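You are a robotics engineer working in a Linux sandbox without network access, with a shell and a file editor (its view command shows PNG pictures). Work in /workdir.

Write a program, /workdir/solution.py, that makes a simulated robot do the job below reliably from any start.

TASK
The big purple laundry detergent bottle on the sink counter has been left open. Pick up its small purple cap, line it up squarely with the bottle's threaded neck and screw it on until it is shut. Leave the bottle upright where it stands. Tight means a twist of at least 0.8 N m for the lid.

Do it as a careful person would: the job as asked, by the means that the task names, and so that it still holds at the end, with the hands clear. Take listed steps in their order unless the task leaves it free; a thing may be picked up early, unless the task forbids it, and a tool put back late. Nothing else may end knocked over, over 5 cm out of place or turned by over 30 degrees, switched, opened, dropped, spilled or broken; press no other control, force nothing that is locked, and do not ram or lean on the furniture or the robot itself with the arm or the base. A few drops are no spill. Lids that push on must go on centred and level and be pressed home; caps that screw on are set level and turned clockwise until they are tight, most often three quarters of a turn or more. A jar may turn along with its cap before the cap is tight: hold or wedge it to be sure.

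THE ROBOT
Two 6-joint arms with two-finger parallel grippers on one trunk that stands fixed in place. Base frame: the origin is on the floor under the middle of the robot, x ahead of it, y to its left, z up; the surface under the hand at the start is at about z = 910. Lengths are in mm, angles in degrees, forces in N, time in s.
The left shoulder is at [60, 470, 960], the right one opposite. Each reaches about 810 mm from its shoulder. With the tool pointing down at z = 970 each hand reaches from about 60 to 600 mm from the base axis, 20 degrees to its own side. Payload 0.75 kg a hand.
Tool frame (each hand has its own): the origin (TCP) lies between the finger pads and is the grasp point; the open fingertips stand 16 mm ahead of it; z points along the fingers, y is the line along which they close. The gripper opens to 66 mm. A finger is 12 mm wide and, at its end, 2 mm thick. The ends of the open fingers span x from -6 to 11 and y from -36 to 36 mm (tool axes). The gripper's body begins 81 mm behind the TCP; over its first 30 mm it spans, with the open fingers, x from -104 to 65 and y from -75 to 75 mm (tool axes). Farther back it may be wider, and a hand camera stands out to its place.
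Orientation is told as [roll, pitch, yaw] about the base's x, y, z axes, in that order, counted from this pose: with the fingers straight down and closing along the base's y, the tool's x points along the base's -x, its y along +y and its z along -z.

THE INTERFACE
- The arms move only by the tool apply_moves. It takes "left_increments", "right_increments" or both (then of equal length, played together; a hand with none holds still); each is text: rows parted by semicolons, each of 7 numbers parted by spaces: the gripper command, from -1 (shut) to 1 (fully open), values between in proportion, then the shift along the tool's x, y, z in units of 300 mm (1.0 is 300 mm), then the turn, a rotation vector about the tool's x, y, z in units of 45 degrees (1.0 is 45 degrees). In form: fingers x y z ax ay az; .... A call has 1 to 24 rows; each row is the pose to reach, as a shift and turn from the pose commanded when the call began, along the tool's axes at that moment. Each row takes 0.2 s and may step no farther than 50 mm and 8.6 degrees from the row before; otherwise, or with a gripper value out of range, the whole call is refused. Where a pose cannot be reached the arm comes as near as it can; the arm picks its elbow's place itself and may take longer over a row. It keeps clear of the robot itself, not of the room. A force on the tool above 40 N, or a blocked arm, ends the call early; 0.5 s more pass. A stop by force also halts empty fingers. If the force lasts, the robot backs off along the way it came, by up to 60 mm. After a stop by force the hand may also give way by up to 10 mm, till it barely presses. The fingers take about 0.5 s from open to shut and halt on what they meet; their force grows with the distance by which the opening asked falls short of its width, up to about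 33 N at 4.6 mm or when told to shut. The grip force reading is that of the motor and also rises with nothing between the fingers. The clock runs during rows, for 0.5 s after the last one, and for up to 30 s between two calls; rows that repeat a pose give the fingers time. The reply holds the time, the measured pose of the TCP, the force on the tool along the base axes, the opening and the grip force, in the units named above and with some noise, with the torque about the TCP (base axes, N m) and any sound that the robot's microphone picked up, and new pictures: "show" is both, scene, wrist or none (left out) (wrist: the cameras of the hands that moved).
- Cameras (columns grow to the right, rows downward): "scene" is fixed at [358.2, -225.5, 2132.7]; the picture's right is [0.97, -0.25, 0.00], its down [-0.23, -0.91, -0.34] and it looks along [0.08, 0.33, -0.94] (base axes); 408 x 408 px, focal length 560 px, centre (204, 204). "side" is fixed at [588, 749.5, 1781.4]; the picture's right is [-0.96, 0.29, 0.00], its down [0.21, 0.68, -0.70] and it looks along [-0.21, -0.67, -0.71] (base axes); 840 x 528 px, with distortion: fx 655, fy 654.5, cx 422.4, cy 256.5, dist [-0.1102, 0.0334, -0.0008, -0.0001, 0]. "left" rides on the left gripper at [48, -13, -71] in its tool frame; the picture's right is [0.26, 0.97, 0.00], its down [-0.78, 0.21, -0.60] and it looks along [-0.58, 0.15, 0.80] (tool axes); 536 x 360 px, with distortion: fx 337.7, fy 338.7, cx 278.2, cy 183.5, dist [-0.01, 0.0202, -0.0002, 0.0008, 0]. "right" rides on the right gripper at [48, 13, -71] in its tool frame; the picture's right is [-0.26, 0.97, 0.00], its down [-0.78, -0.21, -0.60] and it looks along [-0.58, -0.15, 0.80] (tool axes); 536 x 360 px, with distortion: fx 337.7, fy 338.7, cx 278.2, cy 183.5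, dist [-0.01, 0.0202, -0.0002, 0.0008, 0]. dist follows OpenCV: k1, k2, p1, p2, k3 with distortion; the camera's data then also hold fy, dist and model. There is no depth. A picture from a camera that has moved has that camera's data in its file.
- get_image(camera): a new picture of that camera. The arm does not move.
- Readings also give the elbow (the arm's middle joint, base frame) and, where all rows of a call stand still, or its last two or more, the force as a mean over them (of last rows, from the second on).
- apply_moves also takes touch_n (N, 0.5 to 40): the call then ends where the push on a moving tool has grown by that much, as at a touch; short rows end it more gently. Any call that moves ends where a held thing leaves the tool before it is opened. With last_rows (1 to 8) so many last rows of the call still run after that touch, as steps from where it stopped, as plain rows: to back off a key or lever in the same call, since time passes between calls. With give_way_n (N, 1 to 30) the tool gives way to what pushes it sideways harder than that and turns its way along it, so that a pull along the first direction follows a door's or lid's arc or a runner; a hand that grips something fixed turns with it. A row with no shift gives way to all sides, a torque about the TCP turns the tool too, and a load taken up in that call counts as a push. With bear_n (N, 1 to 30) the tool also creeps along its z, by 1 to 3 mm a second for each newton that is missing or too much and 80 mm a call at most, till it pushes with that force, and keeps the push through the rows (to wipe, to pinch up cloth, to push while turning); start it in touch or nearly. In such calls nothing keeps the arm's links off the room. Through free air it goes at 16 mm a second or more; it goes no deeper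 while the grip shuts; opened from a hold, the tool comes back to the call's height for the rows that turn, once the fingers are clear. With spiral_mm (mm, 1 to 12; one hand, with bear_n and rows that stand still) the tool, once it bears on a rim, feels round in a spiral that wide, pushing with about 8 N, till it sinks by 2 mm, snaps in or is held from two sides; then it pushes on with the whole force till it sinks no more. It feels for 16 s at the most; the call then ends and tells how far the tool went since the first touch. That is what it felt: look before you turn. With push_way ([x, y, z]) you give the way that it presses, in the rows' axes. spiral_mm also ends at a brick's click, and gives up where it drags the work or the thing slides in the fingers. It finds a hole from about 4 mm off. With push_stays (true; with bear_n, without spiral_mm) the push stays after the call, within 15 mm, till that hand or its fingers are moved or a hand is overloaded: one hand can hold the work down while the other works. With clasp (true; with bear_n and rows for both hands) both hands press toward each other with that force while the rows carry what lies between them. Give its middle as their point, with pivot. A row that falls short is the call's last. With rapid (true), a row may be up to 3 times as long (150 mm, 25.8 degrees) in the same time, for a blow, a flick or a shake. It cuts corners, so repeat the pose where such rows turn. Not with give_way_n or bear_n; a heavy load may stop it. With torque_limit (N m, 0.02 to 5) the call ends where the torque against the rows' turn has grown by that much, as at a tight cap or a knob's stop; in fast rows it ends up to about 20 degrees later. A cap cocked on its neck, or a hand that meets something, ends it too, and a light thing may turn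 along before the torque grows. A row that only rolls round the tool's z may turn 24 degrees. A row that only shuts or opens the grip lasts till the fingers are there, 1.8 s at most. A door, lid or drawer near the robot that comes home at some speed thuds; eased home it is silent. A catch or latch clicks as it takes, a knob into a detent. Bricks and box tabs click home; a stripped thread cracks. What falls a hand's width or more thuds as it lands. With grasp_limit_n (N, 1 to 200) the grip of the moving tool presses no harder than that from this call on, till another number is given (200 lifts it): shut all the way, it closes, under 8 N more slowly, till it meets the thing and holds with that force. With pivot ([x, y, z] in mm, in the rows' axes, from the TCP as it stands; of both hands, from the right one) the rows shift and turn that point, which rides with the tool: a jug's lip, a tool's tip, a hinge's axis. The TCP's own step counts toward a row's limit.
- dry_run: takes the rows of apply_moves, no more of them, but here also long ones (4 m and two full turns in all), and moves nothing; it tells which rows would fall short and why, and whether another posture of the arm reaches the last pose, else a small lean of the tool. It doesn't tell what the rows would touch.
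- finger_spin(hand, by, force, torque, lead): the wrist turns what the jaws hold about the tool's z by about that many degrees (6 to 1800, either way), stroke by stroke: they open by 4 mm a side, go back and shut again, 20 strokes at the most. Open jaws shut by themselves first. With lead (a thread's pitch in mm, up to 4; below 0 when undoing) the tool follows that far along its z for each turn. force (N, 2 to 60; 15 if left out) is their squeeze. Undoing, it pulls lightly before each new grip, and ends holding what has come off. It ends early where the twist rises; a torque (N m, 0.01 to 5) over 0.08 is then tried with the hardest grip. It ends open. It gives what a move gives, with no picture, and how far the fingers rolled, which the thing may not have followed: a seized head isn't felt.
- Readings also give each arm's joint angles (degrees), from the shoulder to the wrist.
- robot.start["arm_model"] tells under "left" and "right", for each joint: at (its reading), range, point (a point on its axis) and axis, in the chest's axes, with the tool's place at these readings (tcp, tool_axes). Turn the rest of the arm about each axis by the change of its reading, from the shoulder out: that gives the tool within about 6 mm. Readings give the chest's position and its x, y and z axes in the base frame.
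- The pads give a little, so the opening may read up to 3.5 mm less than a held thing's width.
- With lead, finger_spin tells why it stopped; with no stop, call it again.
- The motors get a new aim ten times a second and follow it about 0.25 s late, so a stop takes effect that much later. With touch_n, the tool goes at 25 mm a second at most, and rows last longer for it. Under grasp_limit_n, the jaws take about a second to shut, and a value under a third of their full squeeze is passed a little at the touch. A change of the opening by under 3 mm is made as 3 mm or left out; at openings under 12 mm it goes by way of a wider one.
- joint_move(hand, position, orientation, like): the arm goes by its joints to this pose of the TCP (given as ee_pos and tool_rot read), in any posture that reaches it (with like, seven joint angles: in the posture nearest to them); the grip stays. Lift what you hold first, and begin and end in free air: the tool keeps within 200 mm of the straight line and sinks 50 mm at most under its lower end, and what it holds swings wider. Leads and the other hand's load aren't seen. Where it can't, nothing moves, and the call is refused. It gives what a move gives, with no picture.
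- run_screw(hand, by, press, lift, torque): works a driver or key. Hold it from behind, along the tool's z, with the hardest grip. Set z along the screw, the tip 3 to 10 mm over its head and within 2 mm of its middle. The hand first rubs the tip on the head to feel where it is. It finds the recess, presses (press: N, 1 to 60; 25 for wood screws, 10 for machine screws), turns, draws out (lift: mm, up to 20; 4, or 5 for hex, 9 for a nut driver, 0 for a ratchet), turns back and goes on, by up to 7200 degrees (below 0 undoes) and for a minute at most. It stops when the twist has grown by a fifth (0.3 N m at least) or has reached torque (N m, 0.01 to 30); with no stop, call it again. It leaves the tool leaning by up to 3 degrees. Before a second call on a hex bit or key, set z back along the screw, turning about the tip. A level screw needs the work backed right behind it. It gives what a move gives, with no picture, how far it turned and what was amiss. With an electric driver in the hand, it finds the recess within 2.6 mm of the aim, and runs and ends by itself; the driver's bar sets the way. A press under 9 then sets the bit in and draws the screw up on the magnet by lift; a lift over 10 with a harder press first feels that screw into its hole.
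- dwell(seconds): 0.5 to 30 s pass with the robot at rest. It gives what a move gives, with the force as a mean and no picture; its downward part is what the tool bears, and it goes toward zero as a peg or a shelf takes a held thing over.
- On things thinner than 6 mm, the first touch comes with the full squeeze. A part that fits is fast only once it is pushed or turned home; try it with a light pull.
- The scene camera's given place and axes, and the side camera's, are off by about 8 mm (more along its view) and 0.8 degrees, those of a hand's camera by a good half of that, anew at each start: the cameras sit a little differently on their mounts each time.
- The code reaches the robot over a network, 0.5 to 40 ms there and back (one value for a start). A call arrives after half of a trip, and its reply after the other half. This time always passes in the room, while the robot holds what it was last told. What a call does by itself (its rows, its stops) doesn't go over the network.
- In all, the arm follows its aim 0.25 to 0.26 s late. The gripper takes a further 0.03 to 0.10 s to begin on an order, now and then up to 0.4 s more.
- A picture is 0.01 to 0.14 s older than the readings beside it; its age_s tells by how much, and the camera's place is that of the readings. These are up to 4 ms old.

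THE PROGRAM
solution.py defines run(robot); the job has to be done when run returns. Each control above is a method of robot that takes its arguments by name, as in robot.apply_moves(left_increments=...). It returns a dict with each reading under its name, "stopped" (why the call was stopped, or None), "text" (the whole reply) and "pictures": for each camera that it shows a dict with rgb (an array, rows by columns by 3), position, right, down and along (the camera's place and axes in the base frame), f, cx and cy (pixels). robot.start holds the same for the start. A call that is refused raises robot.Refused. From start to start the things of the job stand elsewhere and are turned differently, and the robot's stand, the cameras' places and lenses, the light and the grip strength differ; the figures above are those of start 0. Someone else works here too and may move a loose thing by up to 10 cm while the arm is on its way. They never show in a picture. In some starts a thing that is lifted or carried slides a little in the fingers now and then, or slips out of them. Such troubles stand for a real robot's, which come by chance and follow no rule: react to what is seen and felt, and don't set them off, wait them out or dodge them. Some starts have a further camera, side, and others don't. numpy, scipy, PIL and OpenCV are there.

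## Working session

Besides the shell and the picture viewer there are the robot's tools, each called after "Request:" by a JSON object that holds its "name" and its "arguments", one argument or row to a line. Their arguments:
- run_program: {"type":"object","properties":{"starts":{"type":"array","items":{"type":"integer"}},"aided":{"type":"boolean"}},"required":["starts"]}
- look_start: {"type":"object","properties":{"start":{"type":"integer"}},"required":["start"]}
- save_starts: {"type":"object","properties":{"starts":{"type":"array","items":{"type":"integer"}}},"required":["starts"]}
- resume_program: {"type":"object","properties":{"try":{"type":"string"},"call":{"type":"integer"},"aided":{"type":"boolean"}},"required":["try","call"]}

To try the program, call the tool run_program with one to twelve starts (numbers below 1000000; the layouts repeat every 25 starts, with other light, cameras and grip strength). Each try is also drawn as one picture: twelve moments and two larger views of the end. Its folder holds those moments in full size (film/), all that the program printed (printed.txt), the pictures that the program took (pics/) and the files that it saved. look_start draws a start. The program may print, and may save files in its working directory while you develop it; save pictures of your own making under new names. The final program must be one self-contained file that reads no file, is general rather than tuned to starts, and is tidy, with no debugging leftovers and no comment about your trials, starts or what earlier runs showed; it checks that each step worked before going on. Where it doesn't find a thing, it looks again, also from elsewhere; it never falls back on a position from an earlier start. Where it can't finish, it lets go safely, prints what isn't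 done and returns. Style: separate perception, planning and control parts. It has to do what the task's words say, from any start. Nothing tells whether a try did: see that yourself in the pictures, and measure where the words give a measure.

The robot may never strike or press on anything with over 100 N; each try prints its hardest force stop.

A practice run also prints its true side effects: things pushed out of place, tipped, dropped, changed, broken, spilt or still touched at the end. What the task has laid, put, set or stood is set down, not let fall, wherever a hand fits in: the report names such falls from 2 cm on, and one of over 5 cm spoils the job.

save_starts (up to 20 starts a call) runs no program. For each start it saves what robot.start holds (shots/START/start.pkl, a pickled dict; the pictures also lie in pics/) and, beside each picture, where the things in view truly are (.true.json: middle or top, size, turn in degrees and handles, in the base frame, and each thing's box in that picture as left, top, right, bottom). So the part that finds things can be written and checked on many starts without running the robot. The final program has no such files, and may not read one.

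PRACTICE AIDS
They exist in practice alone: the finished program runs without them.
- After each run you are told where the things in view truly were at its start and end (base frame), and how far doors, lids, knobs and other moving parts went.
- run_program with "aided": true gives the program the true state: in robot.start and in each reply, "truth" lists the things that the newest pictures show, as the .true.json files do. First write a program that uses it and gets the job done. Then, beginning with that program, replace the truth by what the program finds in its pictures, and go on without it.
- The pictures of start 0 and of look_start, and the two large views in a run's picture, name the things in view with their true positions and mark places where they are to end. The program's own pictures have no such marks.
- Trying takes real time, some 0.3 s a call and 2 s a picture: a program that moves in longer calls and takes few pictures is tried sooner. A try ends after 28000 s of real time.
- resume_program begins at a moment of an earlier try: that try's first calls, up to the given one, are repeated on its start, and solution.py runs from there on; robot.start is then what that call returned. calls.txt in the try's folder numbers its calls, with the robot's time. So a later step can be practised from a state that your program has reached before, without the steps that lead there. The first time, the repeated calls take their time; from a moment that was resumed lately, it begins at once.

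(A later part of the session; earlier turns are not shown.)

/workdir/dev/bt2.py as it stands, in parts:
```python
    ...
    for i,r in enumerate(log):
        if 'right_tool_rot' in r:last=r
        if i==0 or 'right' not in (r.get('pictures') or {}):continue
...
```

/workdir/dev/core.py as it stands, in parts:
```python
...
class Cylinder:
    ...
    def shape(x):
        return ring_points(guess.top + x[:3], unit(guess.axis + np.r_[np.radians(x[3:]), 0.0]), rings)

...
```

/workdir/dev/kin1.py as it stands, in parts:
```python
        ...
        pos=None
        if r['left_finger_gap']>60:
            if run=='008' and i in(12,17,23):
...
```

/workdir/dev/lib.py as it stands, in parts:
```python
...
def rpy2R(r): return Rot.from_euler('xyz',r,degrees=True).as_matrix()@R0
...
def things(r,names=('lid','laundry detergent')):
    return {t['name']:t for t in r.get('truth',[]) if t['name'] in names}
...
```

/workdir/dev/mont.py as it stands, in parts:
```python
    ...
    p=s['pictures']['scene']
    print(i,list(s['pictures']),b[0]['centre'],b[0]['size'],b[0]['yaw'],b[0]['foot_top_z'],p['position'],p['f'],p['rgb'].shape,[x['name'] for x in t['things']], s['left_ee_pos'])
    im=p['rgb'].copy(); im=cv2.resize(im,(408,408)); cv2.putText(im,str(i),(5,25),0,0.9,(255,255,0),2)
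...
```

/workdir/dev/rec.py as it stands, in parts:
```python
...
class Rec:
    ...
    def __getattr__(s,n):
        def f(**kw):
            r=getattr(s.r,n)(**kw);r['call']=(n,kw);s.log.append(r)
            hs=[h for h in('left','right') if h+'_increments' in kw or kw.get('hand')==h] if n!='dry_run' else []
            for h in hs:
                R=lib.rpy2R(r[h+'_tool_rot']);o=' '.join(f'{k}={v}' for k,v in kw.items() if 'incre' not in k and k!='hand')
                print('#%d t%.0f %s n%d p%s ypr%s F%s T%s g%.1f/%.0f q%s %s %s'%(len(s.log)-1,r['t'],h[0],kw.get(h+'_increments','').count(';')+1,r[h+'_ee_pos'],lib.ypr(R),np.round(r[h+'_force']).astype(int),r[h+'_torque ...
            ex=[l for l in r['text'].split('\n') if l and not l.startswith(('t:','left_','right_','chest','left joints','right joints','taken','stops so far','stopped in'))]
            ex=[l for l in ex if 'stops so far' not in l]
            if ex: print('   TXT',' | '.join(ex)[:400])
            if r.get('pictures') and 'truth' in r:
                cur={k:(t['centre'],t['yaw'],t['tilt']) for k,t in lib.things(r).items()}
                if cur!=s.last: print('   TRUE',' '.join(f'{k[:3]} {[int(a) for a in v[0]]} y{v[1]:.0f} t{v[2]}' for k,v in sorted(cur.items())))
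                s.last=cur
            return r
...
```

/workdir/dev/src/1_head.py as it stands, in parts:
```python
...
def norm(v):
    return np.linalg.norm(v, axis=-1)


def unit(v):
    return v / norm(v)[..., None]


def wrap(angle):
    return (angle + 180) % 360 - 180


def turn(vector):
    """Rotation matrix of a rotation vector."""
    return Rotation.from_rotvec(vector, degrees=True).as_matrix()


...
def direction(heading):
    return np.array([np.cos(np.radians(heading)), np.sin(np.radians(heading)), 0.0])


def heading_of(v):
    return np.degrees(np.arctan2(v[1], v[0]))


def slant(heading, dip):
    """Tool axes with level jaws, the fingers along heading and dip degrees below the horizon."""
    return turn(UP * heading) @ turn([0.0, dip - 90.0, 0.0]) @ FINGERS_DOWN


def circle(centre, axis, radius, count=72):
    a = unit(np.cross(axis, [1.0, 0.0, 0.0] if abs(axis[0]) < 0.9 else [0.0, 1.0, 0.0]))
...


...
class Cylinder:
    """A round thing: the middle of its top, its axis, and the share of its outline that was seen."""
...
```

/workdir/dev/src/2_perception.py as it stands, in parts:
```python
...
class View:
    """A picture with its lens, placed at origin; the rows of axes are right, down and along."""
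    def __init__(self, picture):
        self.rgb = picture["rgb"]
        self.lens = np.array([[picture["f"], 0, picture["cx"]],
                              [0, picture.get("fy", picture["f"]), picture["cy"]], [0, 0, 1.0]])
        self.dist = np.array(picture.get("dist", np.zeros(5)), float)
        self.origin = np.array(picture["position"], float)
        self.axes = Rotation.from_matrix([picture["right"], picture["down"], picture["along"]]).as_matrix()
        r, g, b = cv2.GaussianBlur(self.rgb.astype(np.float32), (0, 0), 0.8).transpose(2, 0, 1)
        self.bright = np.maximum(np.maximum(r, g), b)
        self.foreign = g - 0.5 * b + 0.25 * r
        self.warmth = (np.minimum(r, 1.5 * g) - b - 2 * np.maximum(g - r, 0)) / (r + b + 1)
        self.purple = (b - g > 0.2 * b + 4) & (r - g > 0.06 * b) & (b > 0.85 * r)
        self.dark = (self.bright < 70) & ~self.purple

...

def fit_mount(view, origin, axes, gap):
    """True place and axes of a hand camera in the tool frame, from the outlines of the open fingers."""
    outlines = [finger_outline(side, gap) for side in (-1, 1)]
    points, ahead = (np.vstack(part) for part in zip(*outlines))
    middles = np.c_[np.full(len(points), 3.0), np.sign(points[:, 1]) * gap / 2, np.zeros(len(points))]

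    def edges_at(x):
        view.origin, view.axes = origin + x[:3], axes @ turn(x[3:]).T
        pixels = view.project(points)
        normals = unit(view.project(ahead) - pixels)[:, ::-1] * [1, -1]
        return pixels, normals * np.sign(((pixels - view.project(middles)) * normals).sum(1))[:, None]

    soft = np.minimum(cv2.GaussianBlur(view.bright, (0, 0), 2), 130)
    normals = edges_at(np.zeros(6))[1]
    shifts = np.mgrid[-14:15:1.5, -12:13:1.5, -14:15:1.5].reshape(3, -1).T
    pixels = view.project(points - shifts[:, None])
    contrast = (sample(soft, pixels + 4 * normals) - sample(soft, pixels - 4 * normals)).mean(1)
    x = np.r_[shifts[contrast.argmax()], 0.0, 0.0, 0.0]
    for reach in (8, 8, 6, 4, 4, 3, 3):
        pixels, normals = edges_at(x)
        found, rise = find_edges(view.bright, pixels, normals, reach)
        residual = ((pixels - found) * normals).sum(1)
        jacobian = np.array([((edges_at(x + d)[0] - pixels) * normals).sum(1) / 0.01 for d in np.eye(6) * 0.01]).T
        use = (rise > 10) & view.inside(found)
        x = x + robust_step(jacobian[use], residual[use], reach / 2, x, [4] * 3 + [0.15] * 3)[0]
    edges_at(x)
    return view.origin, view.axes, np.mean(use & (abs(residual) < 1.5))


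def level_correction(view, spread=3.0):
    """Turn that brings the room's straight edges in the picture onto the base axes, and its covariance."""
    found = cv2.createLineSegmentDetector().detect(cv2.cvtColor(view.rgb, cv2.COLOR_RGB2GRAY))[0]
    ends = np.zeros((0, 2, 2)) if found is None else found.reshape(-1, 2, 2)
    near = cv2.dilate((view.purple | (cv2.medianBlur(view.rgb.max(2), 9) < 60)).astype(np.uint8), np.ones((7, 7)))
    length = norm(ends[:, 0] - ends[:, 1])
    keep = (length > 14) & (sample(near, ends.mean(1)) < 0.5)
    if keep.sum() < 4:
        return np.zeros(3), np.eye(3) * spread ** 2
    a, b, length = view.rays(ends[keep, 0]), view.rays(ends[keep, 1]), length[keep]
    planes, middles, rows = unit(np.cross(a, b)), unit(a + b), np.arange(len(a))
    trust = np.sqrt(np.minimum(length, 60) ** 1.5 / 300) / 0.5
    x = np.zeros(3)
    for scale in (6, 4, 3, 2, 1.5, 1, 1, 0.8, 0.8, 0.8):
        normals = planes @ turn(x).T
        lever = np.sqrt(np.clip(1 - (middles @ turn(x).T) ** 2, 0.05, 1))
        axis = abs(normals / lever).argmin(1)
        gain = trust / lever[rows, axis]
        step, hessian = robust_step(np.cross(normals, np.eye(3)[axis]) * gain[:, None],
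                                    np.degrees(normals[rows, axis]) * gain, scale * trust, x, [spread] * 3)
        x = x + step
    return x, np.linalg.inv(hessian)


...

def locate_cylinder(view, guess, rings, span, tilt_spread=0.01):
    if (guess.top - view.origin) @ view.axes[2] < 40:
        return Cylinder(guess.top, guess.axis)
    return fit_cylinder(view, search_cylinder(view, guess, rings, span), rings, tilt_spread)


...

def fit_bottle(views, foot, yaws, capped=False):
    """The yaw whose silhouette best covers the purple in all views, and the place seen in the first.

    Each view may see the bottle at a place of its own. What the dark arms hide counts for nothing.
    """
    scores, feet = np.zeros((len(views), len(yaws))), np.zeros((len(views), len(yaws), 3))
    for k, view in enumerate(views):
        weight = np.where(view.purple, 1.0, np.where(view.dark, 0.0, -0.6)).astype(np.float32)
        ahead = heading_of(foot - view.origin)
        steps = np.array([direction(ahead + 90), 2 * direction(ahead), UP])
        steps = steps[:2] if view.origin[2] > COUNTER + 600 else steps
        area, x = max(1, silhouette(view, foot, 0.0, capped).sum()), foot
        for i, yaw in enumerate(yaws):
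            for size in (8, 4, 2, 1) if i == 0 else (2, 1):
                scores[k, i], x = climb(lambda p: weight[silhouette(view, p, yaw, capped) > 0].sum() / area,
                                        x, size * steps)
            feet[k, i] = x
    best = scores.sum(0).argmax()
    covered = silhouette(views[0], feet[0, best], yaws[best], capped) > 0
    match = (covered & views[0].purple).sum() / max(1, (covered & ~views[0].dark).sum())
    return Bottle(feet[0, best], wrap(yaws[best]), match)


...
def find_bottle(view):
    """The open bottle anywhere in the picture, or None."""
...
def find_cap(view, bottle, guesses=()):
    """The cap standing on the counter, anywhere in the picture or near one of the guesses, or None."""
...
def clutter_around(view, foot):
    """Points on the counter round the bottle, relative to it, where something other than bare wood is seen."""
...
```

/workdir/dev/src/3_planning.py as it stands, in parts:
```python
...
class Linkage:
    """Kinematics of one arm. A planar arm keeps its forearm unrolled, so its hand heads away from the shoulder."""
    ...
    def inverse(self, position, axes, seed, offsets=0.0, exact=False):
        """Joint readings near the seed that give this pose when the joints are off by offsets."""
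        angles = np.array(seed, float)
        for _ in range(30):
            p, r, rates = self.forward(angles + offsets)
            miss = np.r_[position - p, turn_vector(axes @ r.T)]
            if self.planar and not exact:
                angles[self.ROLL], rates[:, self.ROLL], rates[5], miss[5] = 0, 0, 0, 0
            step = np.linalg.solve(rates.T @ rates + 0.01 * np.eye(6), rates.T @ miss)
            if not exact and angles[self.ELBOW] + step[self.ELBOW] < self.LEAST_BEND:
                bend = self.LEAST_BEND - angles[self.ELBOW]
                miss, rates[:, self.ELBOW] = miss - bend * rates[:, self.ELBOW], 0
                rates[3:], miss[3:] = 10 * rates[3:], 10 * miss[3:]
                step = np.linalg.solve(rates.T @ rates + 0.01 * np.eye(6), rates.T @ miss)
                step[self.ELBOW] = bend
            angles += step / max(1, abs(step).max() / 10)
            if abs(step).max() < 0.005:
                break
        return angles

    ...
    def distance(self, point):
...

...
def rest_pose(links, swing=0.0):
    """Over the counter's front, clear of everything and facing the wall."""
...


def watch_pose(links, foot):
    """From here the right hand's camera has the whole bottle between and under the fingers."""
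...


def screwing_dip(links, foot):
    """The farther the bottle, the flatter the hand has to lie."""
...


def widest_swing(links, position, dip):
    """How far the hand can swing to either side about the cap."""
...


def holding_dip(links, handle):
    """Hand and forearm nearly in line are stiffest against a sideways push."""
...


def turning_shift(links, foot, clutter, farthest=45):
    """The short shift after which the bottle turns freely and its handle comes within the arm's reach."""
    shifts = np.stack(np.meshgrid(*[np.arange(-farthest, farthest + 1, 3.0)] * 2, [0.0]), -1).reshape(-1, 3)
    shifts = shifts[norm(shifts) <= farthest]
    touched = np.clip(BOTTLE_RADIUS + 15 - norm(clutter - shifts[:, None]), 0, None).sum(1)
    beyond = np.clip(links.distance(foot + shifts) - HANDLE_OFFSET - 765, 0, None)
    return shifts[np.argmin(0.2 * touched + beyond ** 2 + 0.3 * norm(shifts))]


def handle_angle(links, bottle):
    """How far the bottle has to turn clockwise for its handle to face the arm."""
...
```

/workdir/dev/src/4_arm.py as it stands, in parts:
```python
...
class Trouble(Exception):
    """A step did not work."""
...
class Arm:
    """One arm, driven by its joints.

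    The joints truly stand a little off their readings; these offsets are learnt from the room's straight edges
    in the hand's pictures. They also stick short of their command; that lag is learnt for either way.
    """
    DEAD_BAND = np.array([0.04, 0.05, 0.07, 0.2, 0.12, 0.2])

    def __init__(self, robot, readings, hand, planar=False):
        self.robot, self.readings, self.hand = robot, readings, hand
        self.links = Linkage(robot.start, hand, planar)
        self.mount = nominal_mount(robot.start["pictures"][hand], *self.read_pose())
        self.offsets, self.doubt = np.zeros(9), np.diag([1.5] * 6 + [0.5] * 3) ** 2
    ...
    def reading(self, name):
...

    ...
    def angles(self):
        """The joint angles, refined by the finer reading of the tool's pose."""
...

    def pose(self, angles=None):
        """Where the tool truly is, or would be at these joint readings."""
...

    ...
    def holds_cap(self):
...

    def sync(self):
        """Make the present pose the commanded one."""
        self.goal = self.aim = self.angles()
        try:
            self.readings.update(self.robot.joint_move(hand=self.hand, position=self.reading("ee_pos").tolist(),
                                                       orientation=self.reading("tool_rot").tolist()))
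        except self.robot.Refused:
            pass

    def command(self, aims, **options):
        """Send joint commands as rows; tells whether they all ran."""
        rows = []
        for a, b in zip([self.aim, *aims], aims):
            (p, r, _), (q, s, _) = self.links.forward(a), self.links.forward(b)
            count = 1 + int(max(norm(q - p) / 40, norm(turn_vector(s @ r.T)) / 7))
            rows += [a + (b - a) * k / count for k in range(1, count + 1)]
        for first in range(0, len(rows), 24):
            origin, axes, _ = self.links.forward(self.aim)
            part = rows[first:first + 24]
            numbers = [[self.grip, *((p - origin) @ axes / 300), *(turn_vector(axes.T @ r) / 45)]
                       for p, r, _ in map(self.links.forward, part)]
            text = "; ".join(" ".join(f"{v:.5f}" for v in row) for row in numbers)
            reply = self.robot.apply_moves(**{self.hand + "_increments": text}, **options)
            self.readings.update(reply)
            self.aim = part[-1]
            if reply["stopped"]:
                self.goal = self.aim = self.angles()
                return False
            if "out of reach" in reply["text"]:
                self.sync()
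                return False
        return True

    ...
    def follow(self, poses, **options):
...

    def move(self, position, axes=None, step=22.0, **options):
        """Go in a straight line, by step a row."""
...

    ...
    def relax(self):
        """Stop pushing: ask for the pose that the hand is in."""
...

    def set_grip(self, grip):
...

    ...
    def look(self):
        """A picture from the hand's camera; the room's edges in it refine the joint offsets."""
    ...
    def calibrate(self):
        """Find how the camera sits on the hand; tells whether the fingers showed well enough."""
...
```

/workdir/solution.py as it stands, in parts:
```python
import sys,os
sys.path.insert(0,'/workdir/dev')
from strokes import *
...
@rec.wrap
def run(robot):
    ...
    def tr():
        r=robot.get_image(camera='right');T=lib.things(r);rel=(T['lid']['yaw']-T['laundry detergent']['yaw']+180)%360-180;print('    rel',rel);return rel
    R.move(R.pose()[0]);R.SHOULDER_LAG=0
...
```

```bash
cd /workdir/dev/src; cat > 5_job.py <<'E'
class Job:
    PASSING_PLACE = np.array([410.0, -70.0, COUNTER + 325])
    PICK_DIP, PICK_DEPTH, PASS_DEPTH, TURN_DEPTH = 50.0, 5.0, 26.0, 16.0
    STAND_OFF = 55.0
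    HANDLE_WINDOW = (-18.0, 28.0)
    TIGHT = 1.15

    def __init__(self, robot):
        self.robot = robot
        readings = dict(robot.start)
        self.left = Arm(robot, readings, "left")
        self.right = Arm(robot, readings, "right", planar=True)
        self.bottle = self.cap = self.held = self.clutter = None
        self.dip = self.home = self.home_yaw = self.stand = None

    # Looking

    def fixed_view(self, camera="scene"):
        return View(self.robot.get_image(camera=camera)["pictures"][camera])

    def views_of_counter(self):
        for camera in ("scene", "side"):
            if camera in self.robot.start["pictures"]:
                yield self.fixed_view(camera)
        for heading in (35, 15, 55):
            position = self.right.links.shoulder + 380 * direction(heading) + 300 * UP
            self.right.go(position, slant(heading, 65), within=8)
            yield self.right.look()

    def survey(self):
        """Find the bottle and the cap."""
        self.bottle = self.cap = None
        for view in self.views_of_counter():
            if not self.bottle:
                self.bottle = find_bottle(view)
                self.clutter = self.bottle and clutter_around(view, self.bottle.foot)
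            self.cap = self.bottle and find_cap(view, self.bottle)
            if self.cap:
                return
        raise Trouble("the cap is not to be seen" if self.bottle else "the bottle is not to be seen")

    def see_bottle(self, yaws, capped):
        """Measure the bottle's place and yaw from the right hand and from above."""
        for _ in range(3):
            aimed_at = self.bottle.foot
            self.right.go(*watch_pose(self.right.links, aimed_at), within=10)
            views = [self.right.look(), self.fixed_view()]
            bottle = fit_bottle(views, aimed_at, yaws, capped)
            if bottle.match < 0.6:
                self.bottle = find_bottle(views[1]) or self.bottle
                continue
            self.bottle = fit_bottle(views, bottle.foot, bottle.yaw + np.arange(-6, 7, 2), capped)
            if norm((bottle.foot - aimed_at) * LEVEL) < 55:
                return
        raise Trouble("the bottle is not to be seen")

    def see_held_cap(self, view):
        """Measure how the cap sits in the left hand."""
        position, axes = self.left.pose()
        guess = Cylinder(position + axes @ self.held.top, axes @ self.held.axis)
        cap = locate_cylinder(view, guess, CAP_RINGS, 10, tilt_spread=5)
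        if not self.left.holds_cap() or cap.seen < 0.3:
            raise Trouble("the cap has left the hand")
        self.held = Cylinder(axes.T @ (cap.top - position), axes.T @ cap.axis)

    def see_seated_cap(self):
        for span in (20, 45):
            cap = locate_cylinder(self.left.look(), self.cap, SEATED_RINGS, span)
            if cap.seen > 0.4:
                self.cap = cap
                return
        raise Trouble("the cap is not to be seen on the bottle")

    def held_top(self):
        position, axes = self.left.pose()
        return position + axes @ self.held.top

    # Bringing the cap to the bottle

    def prepare(self):
        """Measure the hands' cameras and joints."""
        for arm in (self.left, self.right):
            arm.sync()
            for dip in (35, 45, 25):
                arm.go(*arm.links.facing(rest_pose(arm.links)[0], dip), within=8)
                if arm.calibrate():
                    break
            else:
                raise Trouble(f"the {arm.hand} camera does not show the fingers")
            arm.look()
        for swing in (28, -32, 0):
            self.left.go(*rest_pose(self.left.links, swing), within=8)
            self.left.look()

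    def pick_cap(self):
        right = self.right
        stations = ((100, 100, 65, 8), (45, 25, self.PICK_DIP, 3), (15, 8, self.PICK_DIP, 1.5))
        for back, rise, dip, within in stations:
            for _ in range(3):
                aimed_at = self.cap.top
                right.go(*right.links.facing(aimed_at + rise * UP, dip, back), within=within)
                self.cap = find_cap(right.look(), self.bottle, [aimed_at])
                if not self.cap:
                    raise Trouble("the cap is no longer where it was")
                if norm(self.cap.top - aimed_at) < 0.4 * back + 6:
                    break
                right.go(right.pose()[0] * LEVEL + UP * (COUNTER + 140), within=10)
        right.go(*right.links.facing(self.cap.top - self.PICK_DEPTH * UP, self.PICK_DIP), step=5)
        right.set_grip(-1)
        right.move(*right.links.facing(self.cap.top + 50 * UP, self.PICK_DIP, 15), step=10)
        if not right.holds_cap():
            raise Trouble("the cap was not picked up")

    def pass_cap(self):
        """Pass the cap from the right hand to the left, which takes it lower down and flatter."""
        left, right, place = self.left, self.right, self.PASSING_PLACE
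        self.dip = screwing_dip(left.links, self.bottle.foot)
        left.go(*left.links.facing(place, self.dip + 8, 120), within=8)
        outward = min(right.links.distance(place), right.links.distance(self.bottle.foot) - 170)
        below = right.links.shoulder * LEVEL + outward * direction(right.links.heading(self.cap.top))
        for position in (below + UP * (COUNTER + 160), below + UP * place[2], place - self.PICK_DEPTH * UP):
            right.go(*right.links.facing(position, self.PICK_DIP), within=8)
            if not right.holds_cap():
                raise Trouble("the cap has left the hand")
        right.look()
        cap = Cylinder(right.pose()[0] + self.PICK_DEPTH * UP)
        for back, tip, span in ((60, 4, 35), (26, 0, 10), (0, 0, 8)):
            cap = locate_cylinder(left.look(), cap, CAP_RINGS, span, tilt_spread=3)
            if cap.seen < 0.3 or not right.holds_cap():
                raise Trouble("the cap is not to be seen in the right hand")
            left.go(*left.links.facing(cap.top - self.PASS_DEPTH * cap.axis, self.dip + tip, back), step=8)
        position, axes = left.pose()
        self.held = Cylinder(axes.T @ (cap.top - position), axes.T @ cap.axis)
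        left.set_grip(-1)
        if not left.holds_cap():
            raise Trouble("the left hand missed the cap")
        right.set_grip(1)
        position, axes = right.pose()
        right.move(position - 35 * axes[:, 2], step=8)
        right.go(*right.links.facing(position + 25 * UP, self.PICK_DIP, 130), within=10)
        left.go(*left.links.facing(place + 20 * UP, 32, 140), within=10)

    def holding(self, top, dip=None):
        """The left hand's pose that has the cap's top here: with the cap upright, or at the given dip."""
        axes = slant(self.left.links.heading(top), dip or self.dip)
        if dip is None:
            axes = turn(np.degrees(np.cross(axes @ self.held.axis, UP))) @ axes
        return top - axes @ self.held.top, axes

    def find_neck(self):
        """Look at the neck under the held cap; gives the place of the cap's top when it rests on the thread."""
        left, lift = self.left, UP * (THREAD_TOP - RIM_HEIGHT + CAP_HEIGHT)
        neck = Cylinder(self.bottle.foot * LEVEL + UP * (COUNTER + RIM_HEIGHT))
        for back, rise, dip, span in ((135, 25, 36, 40), (70, 5, 32, 12)):
            top = left.links.facing(neck.top + lift + rise * UP, dip, back)[0]
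            left.go(*self.holding(top, dip), within=5)
            view = left.look()
            self.see_held_cap(view)
            neck = locate_cylinder(view, neck, NECK_RINGS, span)
            if neck.seen < 0.5:
                raise Trouble("the neck is not to be seen")
        return neck.top + lift

    def line_up(self, touch):
        """Bring the cap over the neck; the right hand's camera tells what the left one cannot: how far out it is."""
        left = self.left
        left.go(*self.holding(touch + 12 * UP - 45 * direction(left.links.heading(touch))), within=5)
        for _ in range(3):
            left.go(*self.holding(touch + 7 * UP), step=10, within=0.8)
            self.see_held_cap(left.look())
            view, top = self.right.look(), self.held_top()
            neck = locate_cylinder(view, Cylinder(self.bottle.foot + RIM_HEIGHT * UP), NECK_RINGS, 15)
            guess = neck.top + top - touch + UP * (THREAD_TOP - RIM_HEIGHT + CAP_HEIGHT)
            cap = locate_cylinder(view, Cylinder(guess), CAP_RINGS, 10)
            if min(neck.seen, cap.seen) < 0.3:
                break
            sight = heading_of(neck.top - view.origin)
            across, out = direction(sight + 90), direction(left.links.heading(touch))
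            aside = np.radians(wrap(heading_of(cap.top - view.origin) - sight)) * norm(neck.top - view.origin)
            touch = touch + out * ((top - touch) @ across - aside) / (out @ across)
            if norm((top - touch) * LEVEL) < 0.8:
                break
        return touch

    def slip_on(self, touch):
        """Lower the cap; if it stands on the neck's edge, circle lightly until it sinks. Tells whether it is seated."""
        left = self.left
        left.move(*self.holding(touch - 9 * UP), step=2, loaded=True)
        for radius in (1.5, 3.0, 4.5):
            if self.held_top()[2] < touch[2] - 5:
                break
            left.follow([self.holding(p) for p in circle(touch - 9 * UP, UP, radius, 16)], loaded=True)
        if self.held_top()[2] < touch[2] - 5:
            seat = self.held_top() * LEVEL + UP * (touch[2] - THREAD_TOP - CAP_HEIGHT + SEATED_TOP)
            left.move(*self.holding(seat - 6 * UP), step=3, loaded=True)
            return self.held_top()[2] < seat[2] + 4
        return False

    def seat_cap(self):
        self.see_bottle(np.arange(0, 360, 10), capped=False)
        self.home_yaw = self.bottle.yaw
        for _ in range(4):
            touch = self.find_neck()
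            self.home = touch if self.home is None else self.home
            if self.slip_on(self.line_up(touch)):
                return
            self.left.go(*self.holding(touch + 25 * UP), step=8, within=5)
        raise Trouble("the cap did not go over the neck")

    # Turning the seated cap

    def at_cap(self, heading, back=0.0):
        return (self.cap.top - self.TURN_DEPTH * UP - back * direction(heading),
                slant(heading, self.dip + 6 * back / self.STAND_OFF))

    def hand_heading(self):
        return heading_of(self.left.pose(self.left.goal)[1][:, 1]) - 90

    def swing_to(self, heading):
        """Swing the open hand round the cap, well clear of it."""
        now = self.hand_heading()
        headings = np.linspace(now, now + wrap(heading - now), 2 + int(abs(wrap(heading - now)) / 4))[1:]
        self.left.follow([self.at_cap(h, self.STAND_OFF) for h in headings])

    def take_cap(self, heading):
        left = self.left
        self.swing_to(heading)
        for _ in range(3):
            self.see_seated_cap()
            left.go(*self.at_cap(heading, 30), step=12)
            left.go(*self.at_cap(heading), step=8, within=2)
            position, axes = left.pose()
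            self.held = Cylinder(axes.T @ (self.cap.top - position) * [1, 0, 1], axes.T @ UP)
            left.set_grip(-1)
            if left.holds_cap():
                return
            self.leave_cap()
        raise Trouble("the cap could not be gripped")

    def leave_cap(self):
        left = self.left
        left.relax()
        left.set_grip(1)
        self.cap, heading = Cylinder(self.held_top()), self.hand_heading()
        left.move(left.pose()[0] - 28 * direction(heading), step=7)
        left.move(*self.at_cap(heading, self.STAND_OFF), step=12)

    def twist(self, angle, toward=None):
        """Turn the gripped cap about its upright axis, anticlockwise by angle, and lead it toward a place."""
        position, axes = self.left.pose(self.left.goal)
        top = position + axes @ self.held.top
        shift = np.zeros(3) if toward is None else (toward - top) * LEVEL
        count = 1 + int(max(abs(angle) / 2.5, norm(shift) / 3))
        turns = [(s, turn(UP * angle * s) @ axes) for s in np.arange(1, count + 1) / count]
        return self.left.follow([(top + shift * s - r @ self.held.top, r) for s, r in turns], loaded=True)

    def slide_to(self, place):
        """Slide the bottle by its gripped cap."""
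        for _ in range(4):
            miss = (place - self.held_top()) * LEVEL
            if norm(miss) < 3:
                break
            self.left.move(self.left.pose(self.left.goal)[0] + miss, step=4, loaded=True)

    def swing_limit(self):
        return widest_swing(self.left.links, self.cap.top - self.TURN_DEPTH * UP, self.dip)

    def stroke(self, angle):
        """One stroke of at most this angle, after which the bottle is measured again."""
        angle = np.clip(angle, -2 * self.swing_limit(), 2 * self.swing_limit())
        self.take_cap(self.left.links.heading(self.cap.top) - angle / 2)
        self.twist(angle, self.stand)
        self.slide_to(self.stand)
        self.leave_cap()
        self.see_bottle(self.bottle.yaw + np.arange(min(angle, 0) - 18, max(angle, 0) + 19, 6), capped=True)

    def start_thread(self):
        """Give the seated cap its first turn, and slide the bottle to where it can be turned and held."""
        self.cap = Cylinder(self.held_top())
        self.stand = self.home + turning_shift(self.right.links, self.bottle.foot, self.clutter)
        self.twist(5 - self.swing_limit())
        self.slide_to(self.stand)
        self.leave_cap()
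        self.see_bottle(self.bottle.yaw + np.arange(-48, 25, 6), capped=True)

    def present_handle(self):
        """Screw on until the bottle, which turns along once the cap is snug, offers its handle to the right hand."""
        for _ in range(20):
            angle = handle_angle(self.right.links, self.bottle)
            if self.HANDLE_WINDOW[0] < angle < self.HANDLE_WINDOW[1]:
                return
            self.stroke(-((angle - 5) % 360))
        raise Trouble("the handle did not come round")

    def hold_handle(self):
        right = self.right
        dip = holding_dip(right.links, self.bottle.handle)
        for _ in range(3):
            right.set_grip(1)
            right.go(*right.links.facing(self.bottle.handle, dip, 110), within=5)
            seen = fit_bottle([right.look()], self.bottle.foot, [self.bottle.yaw], capped=True)
            handle = seen.handle if seen.match > 0.7 else self.bottle.handle
            right.set_grip(0.64)
            right.go(*right.links.facing(handle, dip, 35), within=2)
            right.go(*right.links.facing(handle, dip), step=7, within=3)
            right.set_grip(-1)
            if 2 * HANDLE_RADIUS - 8 < right.gap() < 2 * HANDLE_RADIUS + 5:
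                return
            self.leave_handle()
            self.see_bottle(self.bottle.yaw + np.arange(-30, 31, 6), capped=True)
        raise Trouble("the handle could not be gripped")

    def leave_handle(self):
        right = self.right
        right.relax()
        right.set_grip(0.64)
        position, axes = right.pose()
        right.move(position - 45 * axes[:, 2], step=8)
        right.move(position - 110 * axes[:, 2])
        right.set_grip(1)

    def tighten(self):
        """Turn in small steps until the twist, less the arm's own friction, is enough; the right hand leans against it."""
        left, right = self.left, self.right
        facing = left.links.heading(self.cap.top)
        headings = np.arange(facing + 15, facing - self.swing_limit() - 1, -4)
        self.swing_to(headings[0])
        friction = []
        for heading in headings[1:]:
            self.swing_to(heading)
            friction.append(left.reading("torque")[2])
        friction = np.convolve(np.pad(friction, 1, "edge"), np.ones(3) / 3, "valid")
        for _ in range(10):
            self.take_cap(headings[0])
            right.relax()
            rest, lean, twist = right.angles()[0], 0.0, 0.0
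            for idle in friction:
                if not self.twist(-4):
                    break
                twist = left.reading("torque")[2] - idle
                if twist > self.TIGHT:
                    break
                push = np.clip(2 * (rest - right.angles()[0]), -0.8, 0.8)
                if abs(push) > 0.2 and abs(lean + push) < 4.5:
                    lean += push
                    right.command([right.aim + np.eye(6)[0] * push * s for s in (0.5, 1, 1)])
            left.relax()
            right.relax()
            self.leave_cap()
            if twist > self.TIGHT:
                return
        raise Trouble("the cap did not get tight")

    def put_back(self):
        """Turn the bottle as it stood, by its tight cap, and slide it back."""
        self.see_bottle(self.bottle.yaw + np.arange(-48, 25, 6), capped=True)
        for _ in range(8):
            angle = wrap(self.home_yaw - self.bottle.yaw)
            if abs(angle) > 8:
                self.stroke(angle)
            elif norm((self.cap.top - self.home) * LEVEL) > 8:
                self.stand = self.home
                self.stroke(angle)
            else:
                return
        raise Trouble("the bottle is not back in its place")

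    def withdraw(self):
        for arm in (self.left, self.right):
            position, axes = arm.pose()
            arm.move(position - 50 * unit(axes[:, 2] * LEVEL) + UP * max(0, COUNTER + 320 - position[2]))
            arm.go(*rest_pose(arm.links), within=20)

    def do(self):
        self.survey()
        self.prepare()
        self.pick_cap()
        self.pass_cap()
        self.seat_cap()
        self.start_thread()
        self.present_handle()
        self.hold_handle()
        self.tighten()
        self.leave_handle()
        self.put_back()
        self.withdraw()


def run(robot):
    Job(robot).do()
E
cat > /workdir/dev/spy.py <<'E'
"""dev-only: run dev/sol.py with logging"""
import sys,pickle,time,traceback,functools,numpy as np
sys.path.insert(0,'/workdir/dev')
import sol,lib,cv2
np.set_printoptions(precision=1,suppress=True,linewidth=220)
class Rec:
    def __init__(s,robot,base=0): s.r=robot;s.start=robot.start;s.Refused=robot.Refused;s.log=[s.slim(robot.start)];s.last={};s.base=base;s.T=lib.things(robot.start)
    def slim(s,r):
        r=dict(r)
        if r.get('pictures'): r['pictures']={k:{**p,'rgb':cv2.imencode('.jpg',p['rgb'][:,:,::-1],[1,96])[1]} for k,p in r['pictures'].items()}
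        return r
    @property
    def n(s): return s.base+len(s.log)-1
    def __getattr__(s,n):
        if n.startswith('__'): raise AttributeError(n)
        def f(**kw):
            r=getattr(s.r,n)(**kw);s.log.append({**s.slim(r),'call':(n,kw)})
            for h in [h for h in('left','right') if h+'_increments' in kw or kw.get('hand')==h]:
                R=lib.rpy2R(r[h+'_tool_rot']);o=' '.join(f'{k}={v}' for k,v in kw.items() if 'incre' not in k and k not in('hand','position','orientation'))
                print('#%d t%.0f %s n%d p%s ypr%s F%s T%s g%.1f/%.0f q%s %s'%(s.n,r['t'],h[0],kw.get(h+'_increments','').count(';')+1,r[h+'_ee_pos'],lib.ypr(R),np.round(r[h+'_force']).astype(int),r[h+'_torque'],r[h+'_finger_gap'],r[h+'_grip_force'],np.round(r[h+'_joint angles']).astype(int)[[0,1,3,4,5,6]],o))
            if r.get('stopped'): print('!',s.n,'STOP',r['stopped'][:200])
            ex=[l for l in r['text'].split('\n') if l and not l.startswith(('t:','left_','right_','chest','left joints','right joints','taken','stopped in')) and 'stops so far' not in l]
            if ex and n!='get_image' and not(n=='joint_move' and s.n<12): print('!',s.n,'TXT',' | '.join(ex)[:300])
            if r.get('pictures') and 'truth' in r:
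                s.T={**s.T,**lib.things(r)};s.log[-1]['T']=s.T
                cur={k:(t['centre'],t['yaw'],t['tilt']) for k,t in s.T.items()}
                if cur!=s.last: print('T',s.n,' '.join(f'{k[:3]} {[int(a) for a in v[0]]} y{v[1]:.0f} t{v[2]}' for k,v in sorted(cur.items())),'rel %.0f'%sol.wrap(cur['lid'][1]-cur['laundry detergent'][1]) if len(cur)==2 else '')
                s.last=cur
            return r
        return f
def patch(R):
    def wrapf(owner,name,fmt):
        fn=getattr(owner,name)
        @functools.wraps(fn)
        def g(*a,**k):
            out=fn(*a,**k);t=fmt(out,*a,**k)
            if t: print(t)
            return out
        setattr(owner,name,g)
    def keep(kind,view,**k):
        R.fits.append(dict(kind=kind,n=getattr(view,'n',None),cam=getattr(view,'cam',None),origin=view.origin,axes=view.axes,T=R.T,**k))
    R.fits=[]
    init=sol.View.__init__
    def vinit(s,p):
        init(s,p);s.n=R.n;s.cam=next(iter(R.log[-1].get('pictures') or {None:0}))
    sol.View.__init__=vinit
    names={sol.CAP_RINGS:'cap',sol.SEATED_RINGS:'seated',sol.NECK_RINGS:'neck'}
    def cyl(o,view,g,rings,*a,**k):
        keep(names[rings],view,guess=g.top,top=o.top,axis=o.axis,seen=o.seen)
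        t=R.T.get('laundry detergent' if names[rings]=='neck' else 'lid');e=''
        if t: e='err%s'%(o.top-np.r_[t['centre'][:2],1162 if names[rings]=='neck' else t['centre'][2]+20])
        return f'v {view.n} {view.cam} {names[rings]} {o.top} moved{o.top-g.top} tilt{o.axis[:2]*57.3} seen {o.seen:.2f} {e}'
    wrapf(sol,'locate_cylinder',cyl)
    def bot(o,views,foot,yaws,*a,**k):
        for v in views: keep('bottle',v,foot=o.foot,yaw=o.yaw,capped=(a[0] if a else k.get('capped',False)),nyaw=len(yaws))
        t=R.T.get('laundry detergent');e=''
        if t: e='err%s %.0f'%(o.foot-np.r_[t['centre'][:2],910],sol.wrap(o.yaw-t['yaw']))
        return f'v {views[0].n} bottle {o.foot} yaw {o.yaw:.0f} match {o.match:.2f} {e}'
    wrapf(sol,'fit_bottle',bot)
    wrapf(sol,'fit_mount',lambda o,v,p,*a:f'v mount {o[0]-p} seen {o[2]:.2f}')
    wrapf(sol,'level_correction',lambda o,*a:f'l {R.n} corr {o[0]} sd {np.sqrt(np.trace(o[1])):.2f}')
    wrapf(sol,'turning_shift',lambda o,l,f,c:f'v shift {o} clutter {len(c)}')
    wrapf(sol.Arm,'go',lambda o,s,p,*a,**k:f'g {R.n} {s.hand[0]} miss {s.pose()[0]-p} lag {s.lag[0]}{s.lag[1]}')
    def step(name):
        fn=getattr(sol.Job,name)
        def g(s,*a,**k):
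            print(f'== {R.n} {name}',*[np.round(x,1) for x in a if np.ndim(x)==0 or len(x)==3])
            if name in TOP: R.states[R.n,name]=state(s)
            return fn(s,*a,**k)
        setattr(sol.Job,name,g)
    R.states={}
    for n in TOP+['stroke','find_neck','line_up','slip_on']:
        if hasattr(sol.Job,n): step(n)
TOP='survey prepare pick_cap pass_cap seat_cap start_thread present_handle hold_handle tighten leave_handle put_back withdraw'.split()
def state(j):
    return pickle.dumps(({k:v for k,v in j.__dict__.items() if k not in('robot','left','right')},[{k:v for k,v in a.__dict__.items() if k not in('robot','readings')} for a in(j.left,j.right)]))
def restore(R,run,call):
    d=pickle.load(open(f'/workdir/runs/{run}/spy.pkl','rb'));job,arms=pickle.loads([v for (n,_),v in d['states'].items() if n==call][0])
    now=R.start;first=load(run)[0];R.start=first;j=sol.Job(R);j.__dict__.update(job)
    for a,x in zip((j.left,j.right),arms):a.__dict__.update(x)
    last=[r for r in d['log'][:call-d['base']+1] if 'left_ee_pos' in r][-1]
    j.left.readings.update({k:v for k,v in {**last,**now}.items() if k!='pictures'});R.log[0]['first']=d['log'][0].get('first',d['log'][0])
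    return j
def unpack(r):
    return {**r,'pictures':{k:{**p,'rgb':cv2.imdecode(p['rgb'],1)[:,:,::-1].copy()} for k,p in r['pictures'].items()}} if r.get('pictures') else r
def load(run):
    l=pickle.load(open(f'/workdir/runs/{run}/spy.pkl','rb'))['log'];return [unpack(l[0].get('first',l[0]))]
def spy(fn,base=0):
    def run(robot):
        so=sys.stdout;sys.stdout=open('out.txt','w');R=Rec(robot,base);patch(R);t0=time.time()
        try: fn(R)
        except Exception as e: traceback.print_exc(file=sys.stdout);print('EXC',repr(e),'at',R.n,file=so)
        print('== end',R.n,'real %.0fs'%(time.time()-t0))
        sys.stdout.flush();sys.stdout=so;pickle.dump(dict(log=R.log,fits=R.fits,states=R.states,base=base),open('spy.pkl','wb'))
    return run
E
cat > /workdir/dev/build.sh <<'E'
#!/bin/bash
# build.sh [final] : dev/src -> dev/sol.py ; solution.py = spy wrapper or the pure file
cd /workdir; cat dev/src/*.py > dev/sol.py; python3 -m pyflakes dev/sol.py 2>/dev/null; python3 -c "import sys;sys.path.insert(0,'dev');import sol"
if [ "$1" = final ]; then cp dev/sol.py solution.py; else printf "import sys\nsys.path.insert(0,'/workdir/dev')\nimport spy,sol\nrun=spy.spy(sol.run)\n" > solution.py; fi
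E
cat > /workdir/dev/ls.py <<'E'
import sys,cv2,numpy as np,pickle,glob
# usage: ls.py run cols scale call[:cam] ...   -> dev/m0.png
d=pickle.load(open(glob.glob(f'/workdir/runs/*{sys.argv[1]}')[-1]+'/spy.pkl','rb'));log=d['log'];cols,sc=int(sys.argv[2]),float(sys.argv[3]);ims=[]
for a in sys.argv[4:]:
    k,_,cam=a.partition(':')
    for c,p in log[int(k)-d['base']]['pictures'].items():
        if cam and c!=cam: continue
        im=cv2.imdecode(p['rgb'],1)
        if c in('left','right'): im=im[::-1,::-1]
        s=sc*360/im.shape[0]
        im=cv2.resize(np.ascontiguousarray(im),None,fx=s,fy=s,interpolation=cv2.INTER_AREA if s<1 else cv2.INTER_CUBIC)
        cv2.putText(im,f'{k} {c}',(4,16),0,0.5,(0,255,255),1);ims.append(im)
H=max(i.shape[0] for i in ims);W=max(i.shape[1] for i in ims)
ims=[cv2.copyMakeBorder(i,0,H-i.shape[0],0,W-i.shape[1],0) for i in ims]
while len(ims)%cols:ims.append(np.zeros_like(ims[0]))
cv2.imwrite('/workdir/dev/m0.png',np.vstack([np.hstack(ims[r:r+cols]) for r in range(0,len(ims),cols)]))
E
cd /workdir
bash dev/build.sh
cat > dev/t_survey.py <<'E'
import sys,pickle,json,time,glob
sys.path.insert(0,'/workdir/dev')
from sol import *
np.set_printoptions(precision=0,suppress=True,linewidth=200)
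ims=[]
for n in range(40):
    s=pickle.load(open(f'shots/{n}/start.pkl','rb'));T={}
    for f in glob.glob(f'shots/{n}/pics/*.true.json'):T.update({t['name']:t for t in json.load(open(f))['things']})
    b=T['laundry detergent'];p=np.array(T['dinner plate']['centre']);c=p+[60,200,30];o=str(n)
    for cam in('scene','side'):
        if cam not in s['pictures']:continue
        v=View(s['pictures'][cam]);B=find_bottle(v);C=B and find_cap(v,B)
        o+=f' | {cam} '+(f'{B.foot[:2]-b["centre"][:2]} {wrap(B.yaw-b["yaw"]):.0f} m{B.match:.2f}' if B else 'none')+(f' cap {C.top-c} {C.seen:.2f}' if C else ' nocap')
        if cam=='scene':
            cl=clutter_around(v,B.foot);L=Linkage(s,'right',True);sh=turning_shift(L,B.foot,cl);q=b['centre'][:2]+sh[:2]
            o+=f' shift {sh[:2]} rim {p[1]+522-q[1]:.0f} sp {norm(c[:2]+[-120,70]-q):.0f} r {norm(q-[60,-470]):.0f}'
    print(o)
E
python3 dev/t_survey.py
```

```text
0 | scene [11. 10.] 3 m0.77 cap [ 21.  13. -49.] 1.00 shift [-27. -36.] rim 116 sp 150 r 773 | side [ -1. -17.] 3 m0.82 cap [  1. -29. -14.] 0.60
1 | scene [-13. -18.] 8 m0.95 cap [-10. -27. -35.] 1.00 shift [45.  0.] rim 146 sp 242 r 780 | side [ 2. -6.] 8 m0.80 cap [  5. -18. -13.] 1.00
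2 | scene [-4. -7.] -12 m0.84 cap [  4. -14. -53.] 1.00 shift [ 42. -15.] rim 93 sp 169 r 719 | side [-8. -1.] -12 m0.89 cap [ 16. -23. -38.] 1.00
3 | scene [-7. -4.] -2 m0.88 cap [  3. -12. -51.] 1.00 shift [-15. -42.] rim 142 sp 227 r 807 | side [ 4. -8.] -2 m0.77 cap [ 11. -27. -19.] 1.00
4 | scene [-6. 14.] 7 m0.80 cap [  6.  13. -49.] 1.00 shift [-36. -27.] rim 168 sp 200 r 846 | side [17. -6.] -8 m0.85 cap [ 36. -25. -22.] 1.00
5 | scene [4. 7.] 8 m0.89 cap [  6.  -1. -27.] 1.00 shift [ 30. -33.] rim 94 sp 206 r 723 | side [-4.  8.] 8 m0.70 cap [ 22. -20. -32.] 1.00
6 | scene [-10.  -7.] 3 m0.93 cap [-11. -16. -39.] 0.94 shift [ 15. -42.] rim 117 sp 286 r 825 | side [-3. -0.] 3 m0.90 cap [  2. -22. -35.] 0.91
7 | scene [11. -5.] -4 m0.85 cap [ 13.  -9. -34.] 1.00 shift [-42.  15.] rim 137 sp 175 r 838 | side [25. 67.] -169 m0.90 cap [  8.  19. -31.] 0.92
8 | scene [13. -7.] -7 m0.77 cap [ 14. -16. -54.] 0.98 shift [-27. -36.] rim 129 sp 160 r 716 | side [-6. -2.] 8 m0.80 cap [  6. -27. -29.] 1.00
9 | scene [ 0. -5.] 5 m0.84 cap [  8.  -4. -28.] 1.00 shift [-36.  27.] rim 128 sp 195 r 786 | side [-1. 13.] 5 m0.79 cap [ 15. -11. -26.] 1.00
10 | scene [  0. -11.] -2 m0.75 cap [  3. -21. -64.] 1.00 shift [-36.  27.] rim 95 sp 242 r 833 | side [-11.   5.] -2 m0.75 cap [ 18. -22. -34.] 1.00
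11 | scene [11.  4.] -4 m0.87 cap [ 13.  -6. -34.] 0.98 shift [ 42. -15.] rim 87 sp 199 r 641 | side [-5. -5.] -4 m0.83 cap [  1.   7. -28.] 0.53
12 | scene [4. 0.] -4 m0.80 cap [ 16.   4. -34.] 1.00 shift [ 36. -27.] rim 206 sp 170 r 773 | side [ 4. -6.] -4 m0.92 cap [ 12. -17. -25.] 0.62
13 | scene [12. 22.] -8 m0.86 cap [ 17.  14. -29.] 1.00 shift [  0. -45.] rim 108 sp 221 r 812 | side [-9.  7.] 7 m0.72 cap [  7.  25. -25.] 0.44
14 | scene [ 5. 15.] 4 m0.89 cap [ 11.  17. -46.] 1.00 shift [ 36. -27.] rim 180 sp 248 r 805 | side [-5.  0.] 4 m0.89 cap [  2.  16. -30.] 0.93
15 | scene [-4. 16.] -7 m0.90 cap [  2.  16. -52.] 1.00 shift [ 36. -27.] rim 131 sp 219 r 730 | side [ 7. 34.] -7 m0.83 cap [  6.  23. -21.] 0.75
16 | scene [3. 1.] -9 m0.82 cap [ 14.   2. -51.] 1.00 shift [-36. -27.] rim 89 sp 207 r 803 | side [  5. -11.] 6 m0.79 cap [ 13. -28. -23.] 1.00
17 | scene [12.  1.] -2 m0.95 cap [ 17. -10. -46.] 1.00 shift [-27. -36.] rim 100 sp 259 r 845 | side [-5. -8.] -2 m0.78 cap [ -7. -27. -17.] 1.00
18 | scene [-8. 25.] -11 m0.91 cap [ -7.  19. -45.] 1.00 shift [-15. -42.] rim 91 sp 201 r 838 | side [1. 6.] 4 m0.79 cap [  8. -12. -30.] 0.91
19 | scene [-7. 22.] -2 m0.81 cap [  7.  23. -42.] 1.00 shift [-27. -36.] rim 83 sp 233 r 827 | side [-13.  -2.] -2 m0.74 cap [ -5.  16. -27.] 0.97
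20 | scene [ 28. -10.] -6 m0.87 cap [ 37. -21. -41.] 1.00 shift [ 42. -15.] rim 85 sp 182 r 734 | side [-13.   3.] -171 m0.77 cap [ -3.  16. -23.] 1.00
21 | scene [ -0. -12.] 5 m0.95 cap [ 10. -17. -49.] 1.00 shift [-15. -21.] rim 126 sp 177 r 841 | side [ 2. 21.] -10 m0.81 cap [  5.  34. -22.] 1.00
22 | scene [  4. -11.] 4 m0.91 cap [ 14. -16. -39.] 1.00 shift [ 27. -36.] rim 104 sp 217 r 810 | side [5. 7.] -11 m0.79 nocap
23 | scene [ -0. -14.] -1 m0.90 cap [ -2. -22. -44.] 0.99 shift [ 36. -27.] rim 116 sp 261 r 805 | side [-2.  9.] -1 m0.82 cap [ 23. -19. -23.] 1.00
24 | scene [-5. 26.] -164 m0.69 cap [ -2.   9. -40.] 1.00 shift [-45.   0.] rim 133 sp 246 r 862 | side [-4. -1.] 1 m0.91 cap [  9. -17. -34.] 1.00
25 | scene [3. 7.] 168 m0.87 cap [ 11.  -3. -45.] 1.00 shift [ 15. -42.] rim 122 sp 168 r 794 | side [-11.  -9.] 3 m0.75 cap [  3.   9. -33.] 1.00
26 | scene [ -5. -11.] 8 m0.91 cap [  2. -19. -41.] 1.00 shift [ 42. -15.] rim 161 sp 233 r 767 | side [10. -0.] 8 m0.78 cap [ 17. -19. -25.] 0.79
27 | scene [ 2. 17.] 3 m0.78 cap [ 13.  10. -39.] 1.00 shift [-27. -36.] rim 114 sp 138 r 665 | side [-11.  -0.] 3 m0.85 cap [ -4. -16. -29.] 0.91
28 | scene [-5. 17.] -2 m0.81 cap [  6.  25. -45.] 1.00 shift [-27. -36.] rim 136 sp 220 r 803 | side [-22. -32.] -2 m0.79 cap [-12. -12. -27.] 0.82
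29 | scene [3. 2.] -8 m0.82 cap [  2.  -4. -47.] 1.00 shift [-27. -36.] rim 177 sp 204 r 845 | side [-18.   5.] -8 m0.81 cap [ 11. -11. -28.] 1.00
30 | scene [-10.  -2.] -7 m0.93 cap [-12.  -9. -32.] 1.00 shift [ 27. -36.] rim 97 sp 202 r 719 | side [ 7. 20.] -7 m0.82 cap [ 13.  30. -26.] 0.94
31 | scene [ 6. -2.] 3 m0.91 cap [  2.  -8. -39.] 0.93 shift [  0. -45.] rim 120 sp 271 r 812 | side [6. 3.] 3 m0.85 cap [ 19. -18. -36.] 0.97
32 | scene [10.  5.] -4 m0.80 cap [ 22.   3. -45.] 1.00 shift [-45.   0.] rim 152 sp 163 r 824 | side [ 5. -4.] -4 m0.90 cap [ 19. -15. -17.] 1.00
33 | scene [ 26. -14.] -7 m0.79 cap [ 32. -19. -59.] 1.00 shift [-42.  15.] rim 78 sp 195 r 748 | side [-4. -1.] -7 m0.83 cap [ 18. -16. -25.] 0.97
34 | scene [-15.   1.] -10 m0.79 cap [-15.  -2. -49.] 1.00 shift [ 0. 45.] rim 110 sp 234 r 822 | side [ 4. -0.] 170 m0.85 cap [ 27.  -8. -25.] 1.00
35 | scene [-2. -6.] -2 m0.85 cap [ -5. -13. -36.] 0.90 shift [ 36. -27.] rim 149 sp 276 r 841 | side [-7.  1.] -2 m0.79 cap [  5. -11. -24.] 1.00
36 | scene [-5. 13.] -4 m0.81 cap [ 12.   8. -41.] 1.00 shift [-42. -15.] rim 87 sp 167 r 585 | side [-3. -1.] -4 m0.86 cap [  5. -22. -22.] 0.88
37 | scene [-4. -7.] -4 m0.81 cap [ -1.  -6. -36.] 1.00 shift [45.  0.] rim 179 sp 188 r 799 | side [ 11. -12.] -4 m0.85 cap [ 14.  17. -24.] 0.73
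38 | scene [15. 12.] -8 m0.84 cap [ 18.   6. -22.] 1.00 shift [-27. -36.] rim 99 sp 208 r 803 | side [ 3. -3.] 7 m0.80 cap [  2. -16. -32.] 0.87
39 | scene [-8. -2.] 4 m0.88 cap [ -1.   3. -35.] 1.00 shift [ 36. -27.] rim 180 sp 248 r 805 | side [-1.  1.] -11 m0.86 nocap
```

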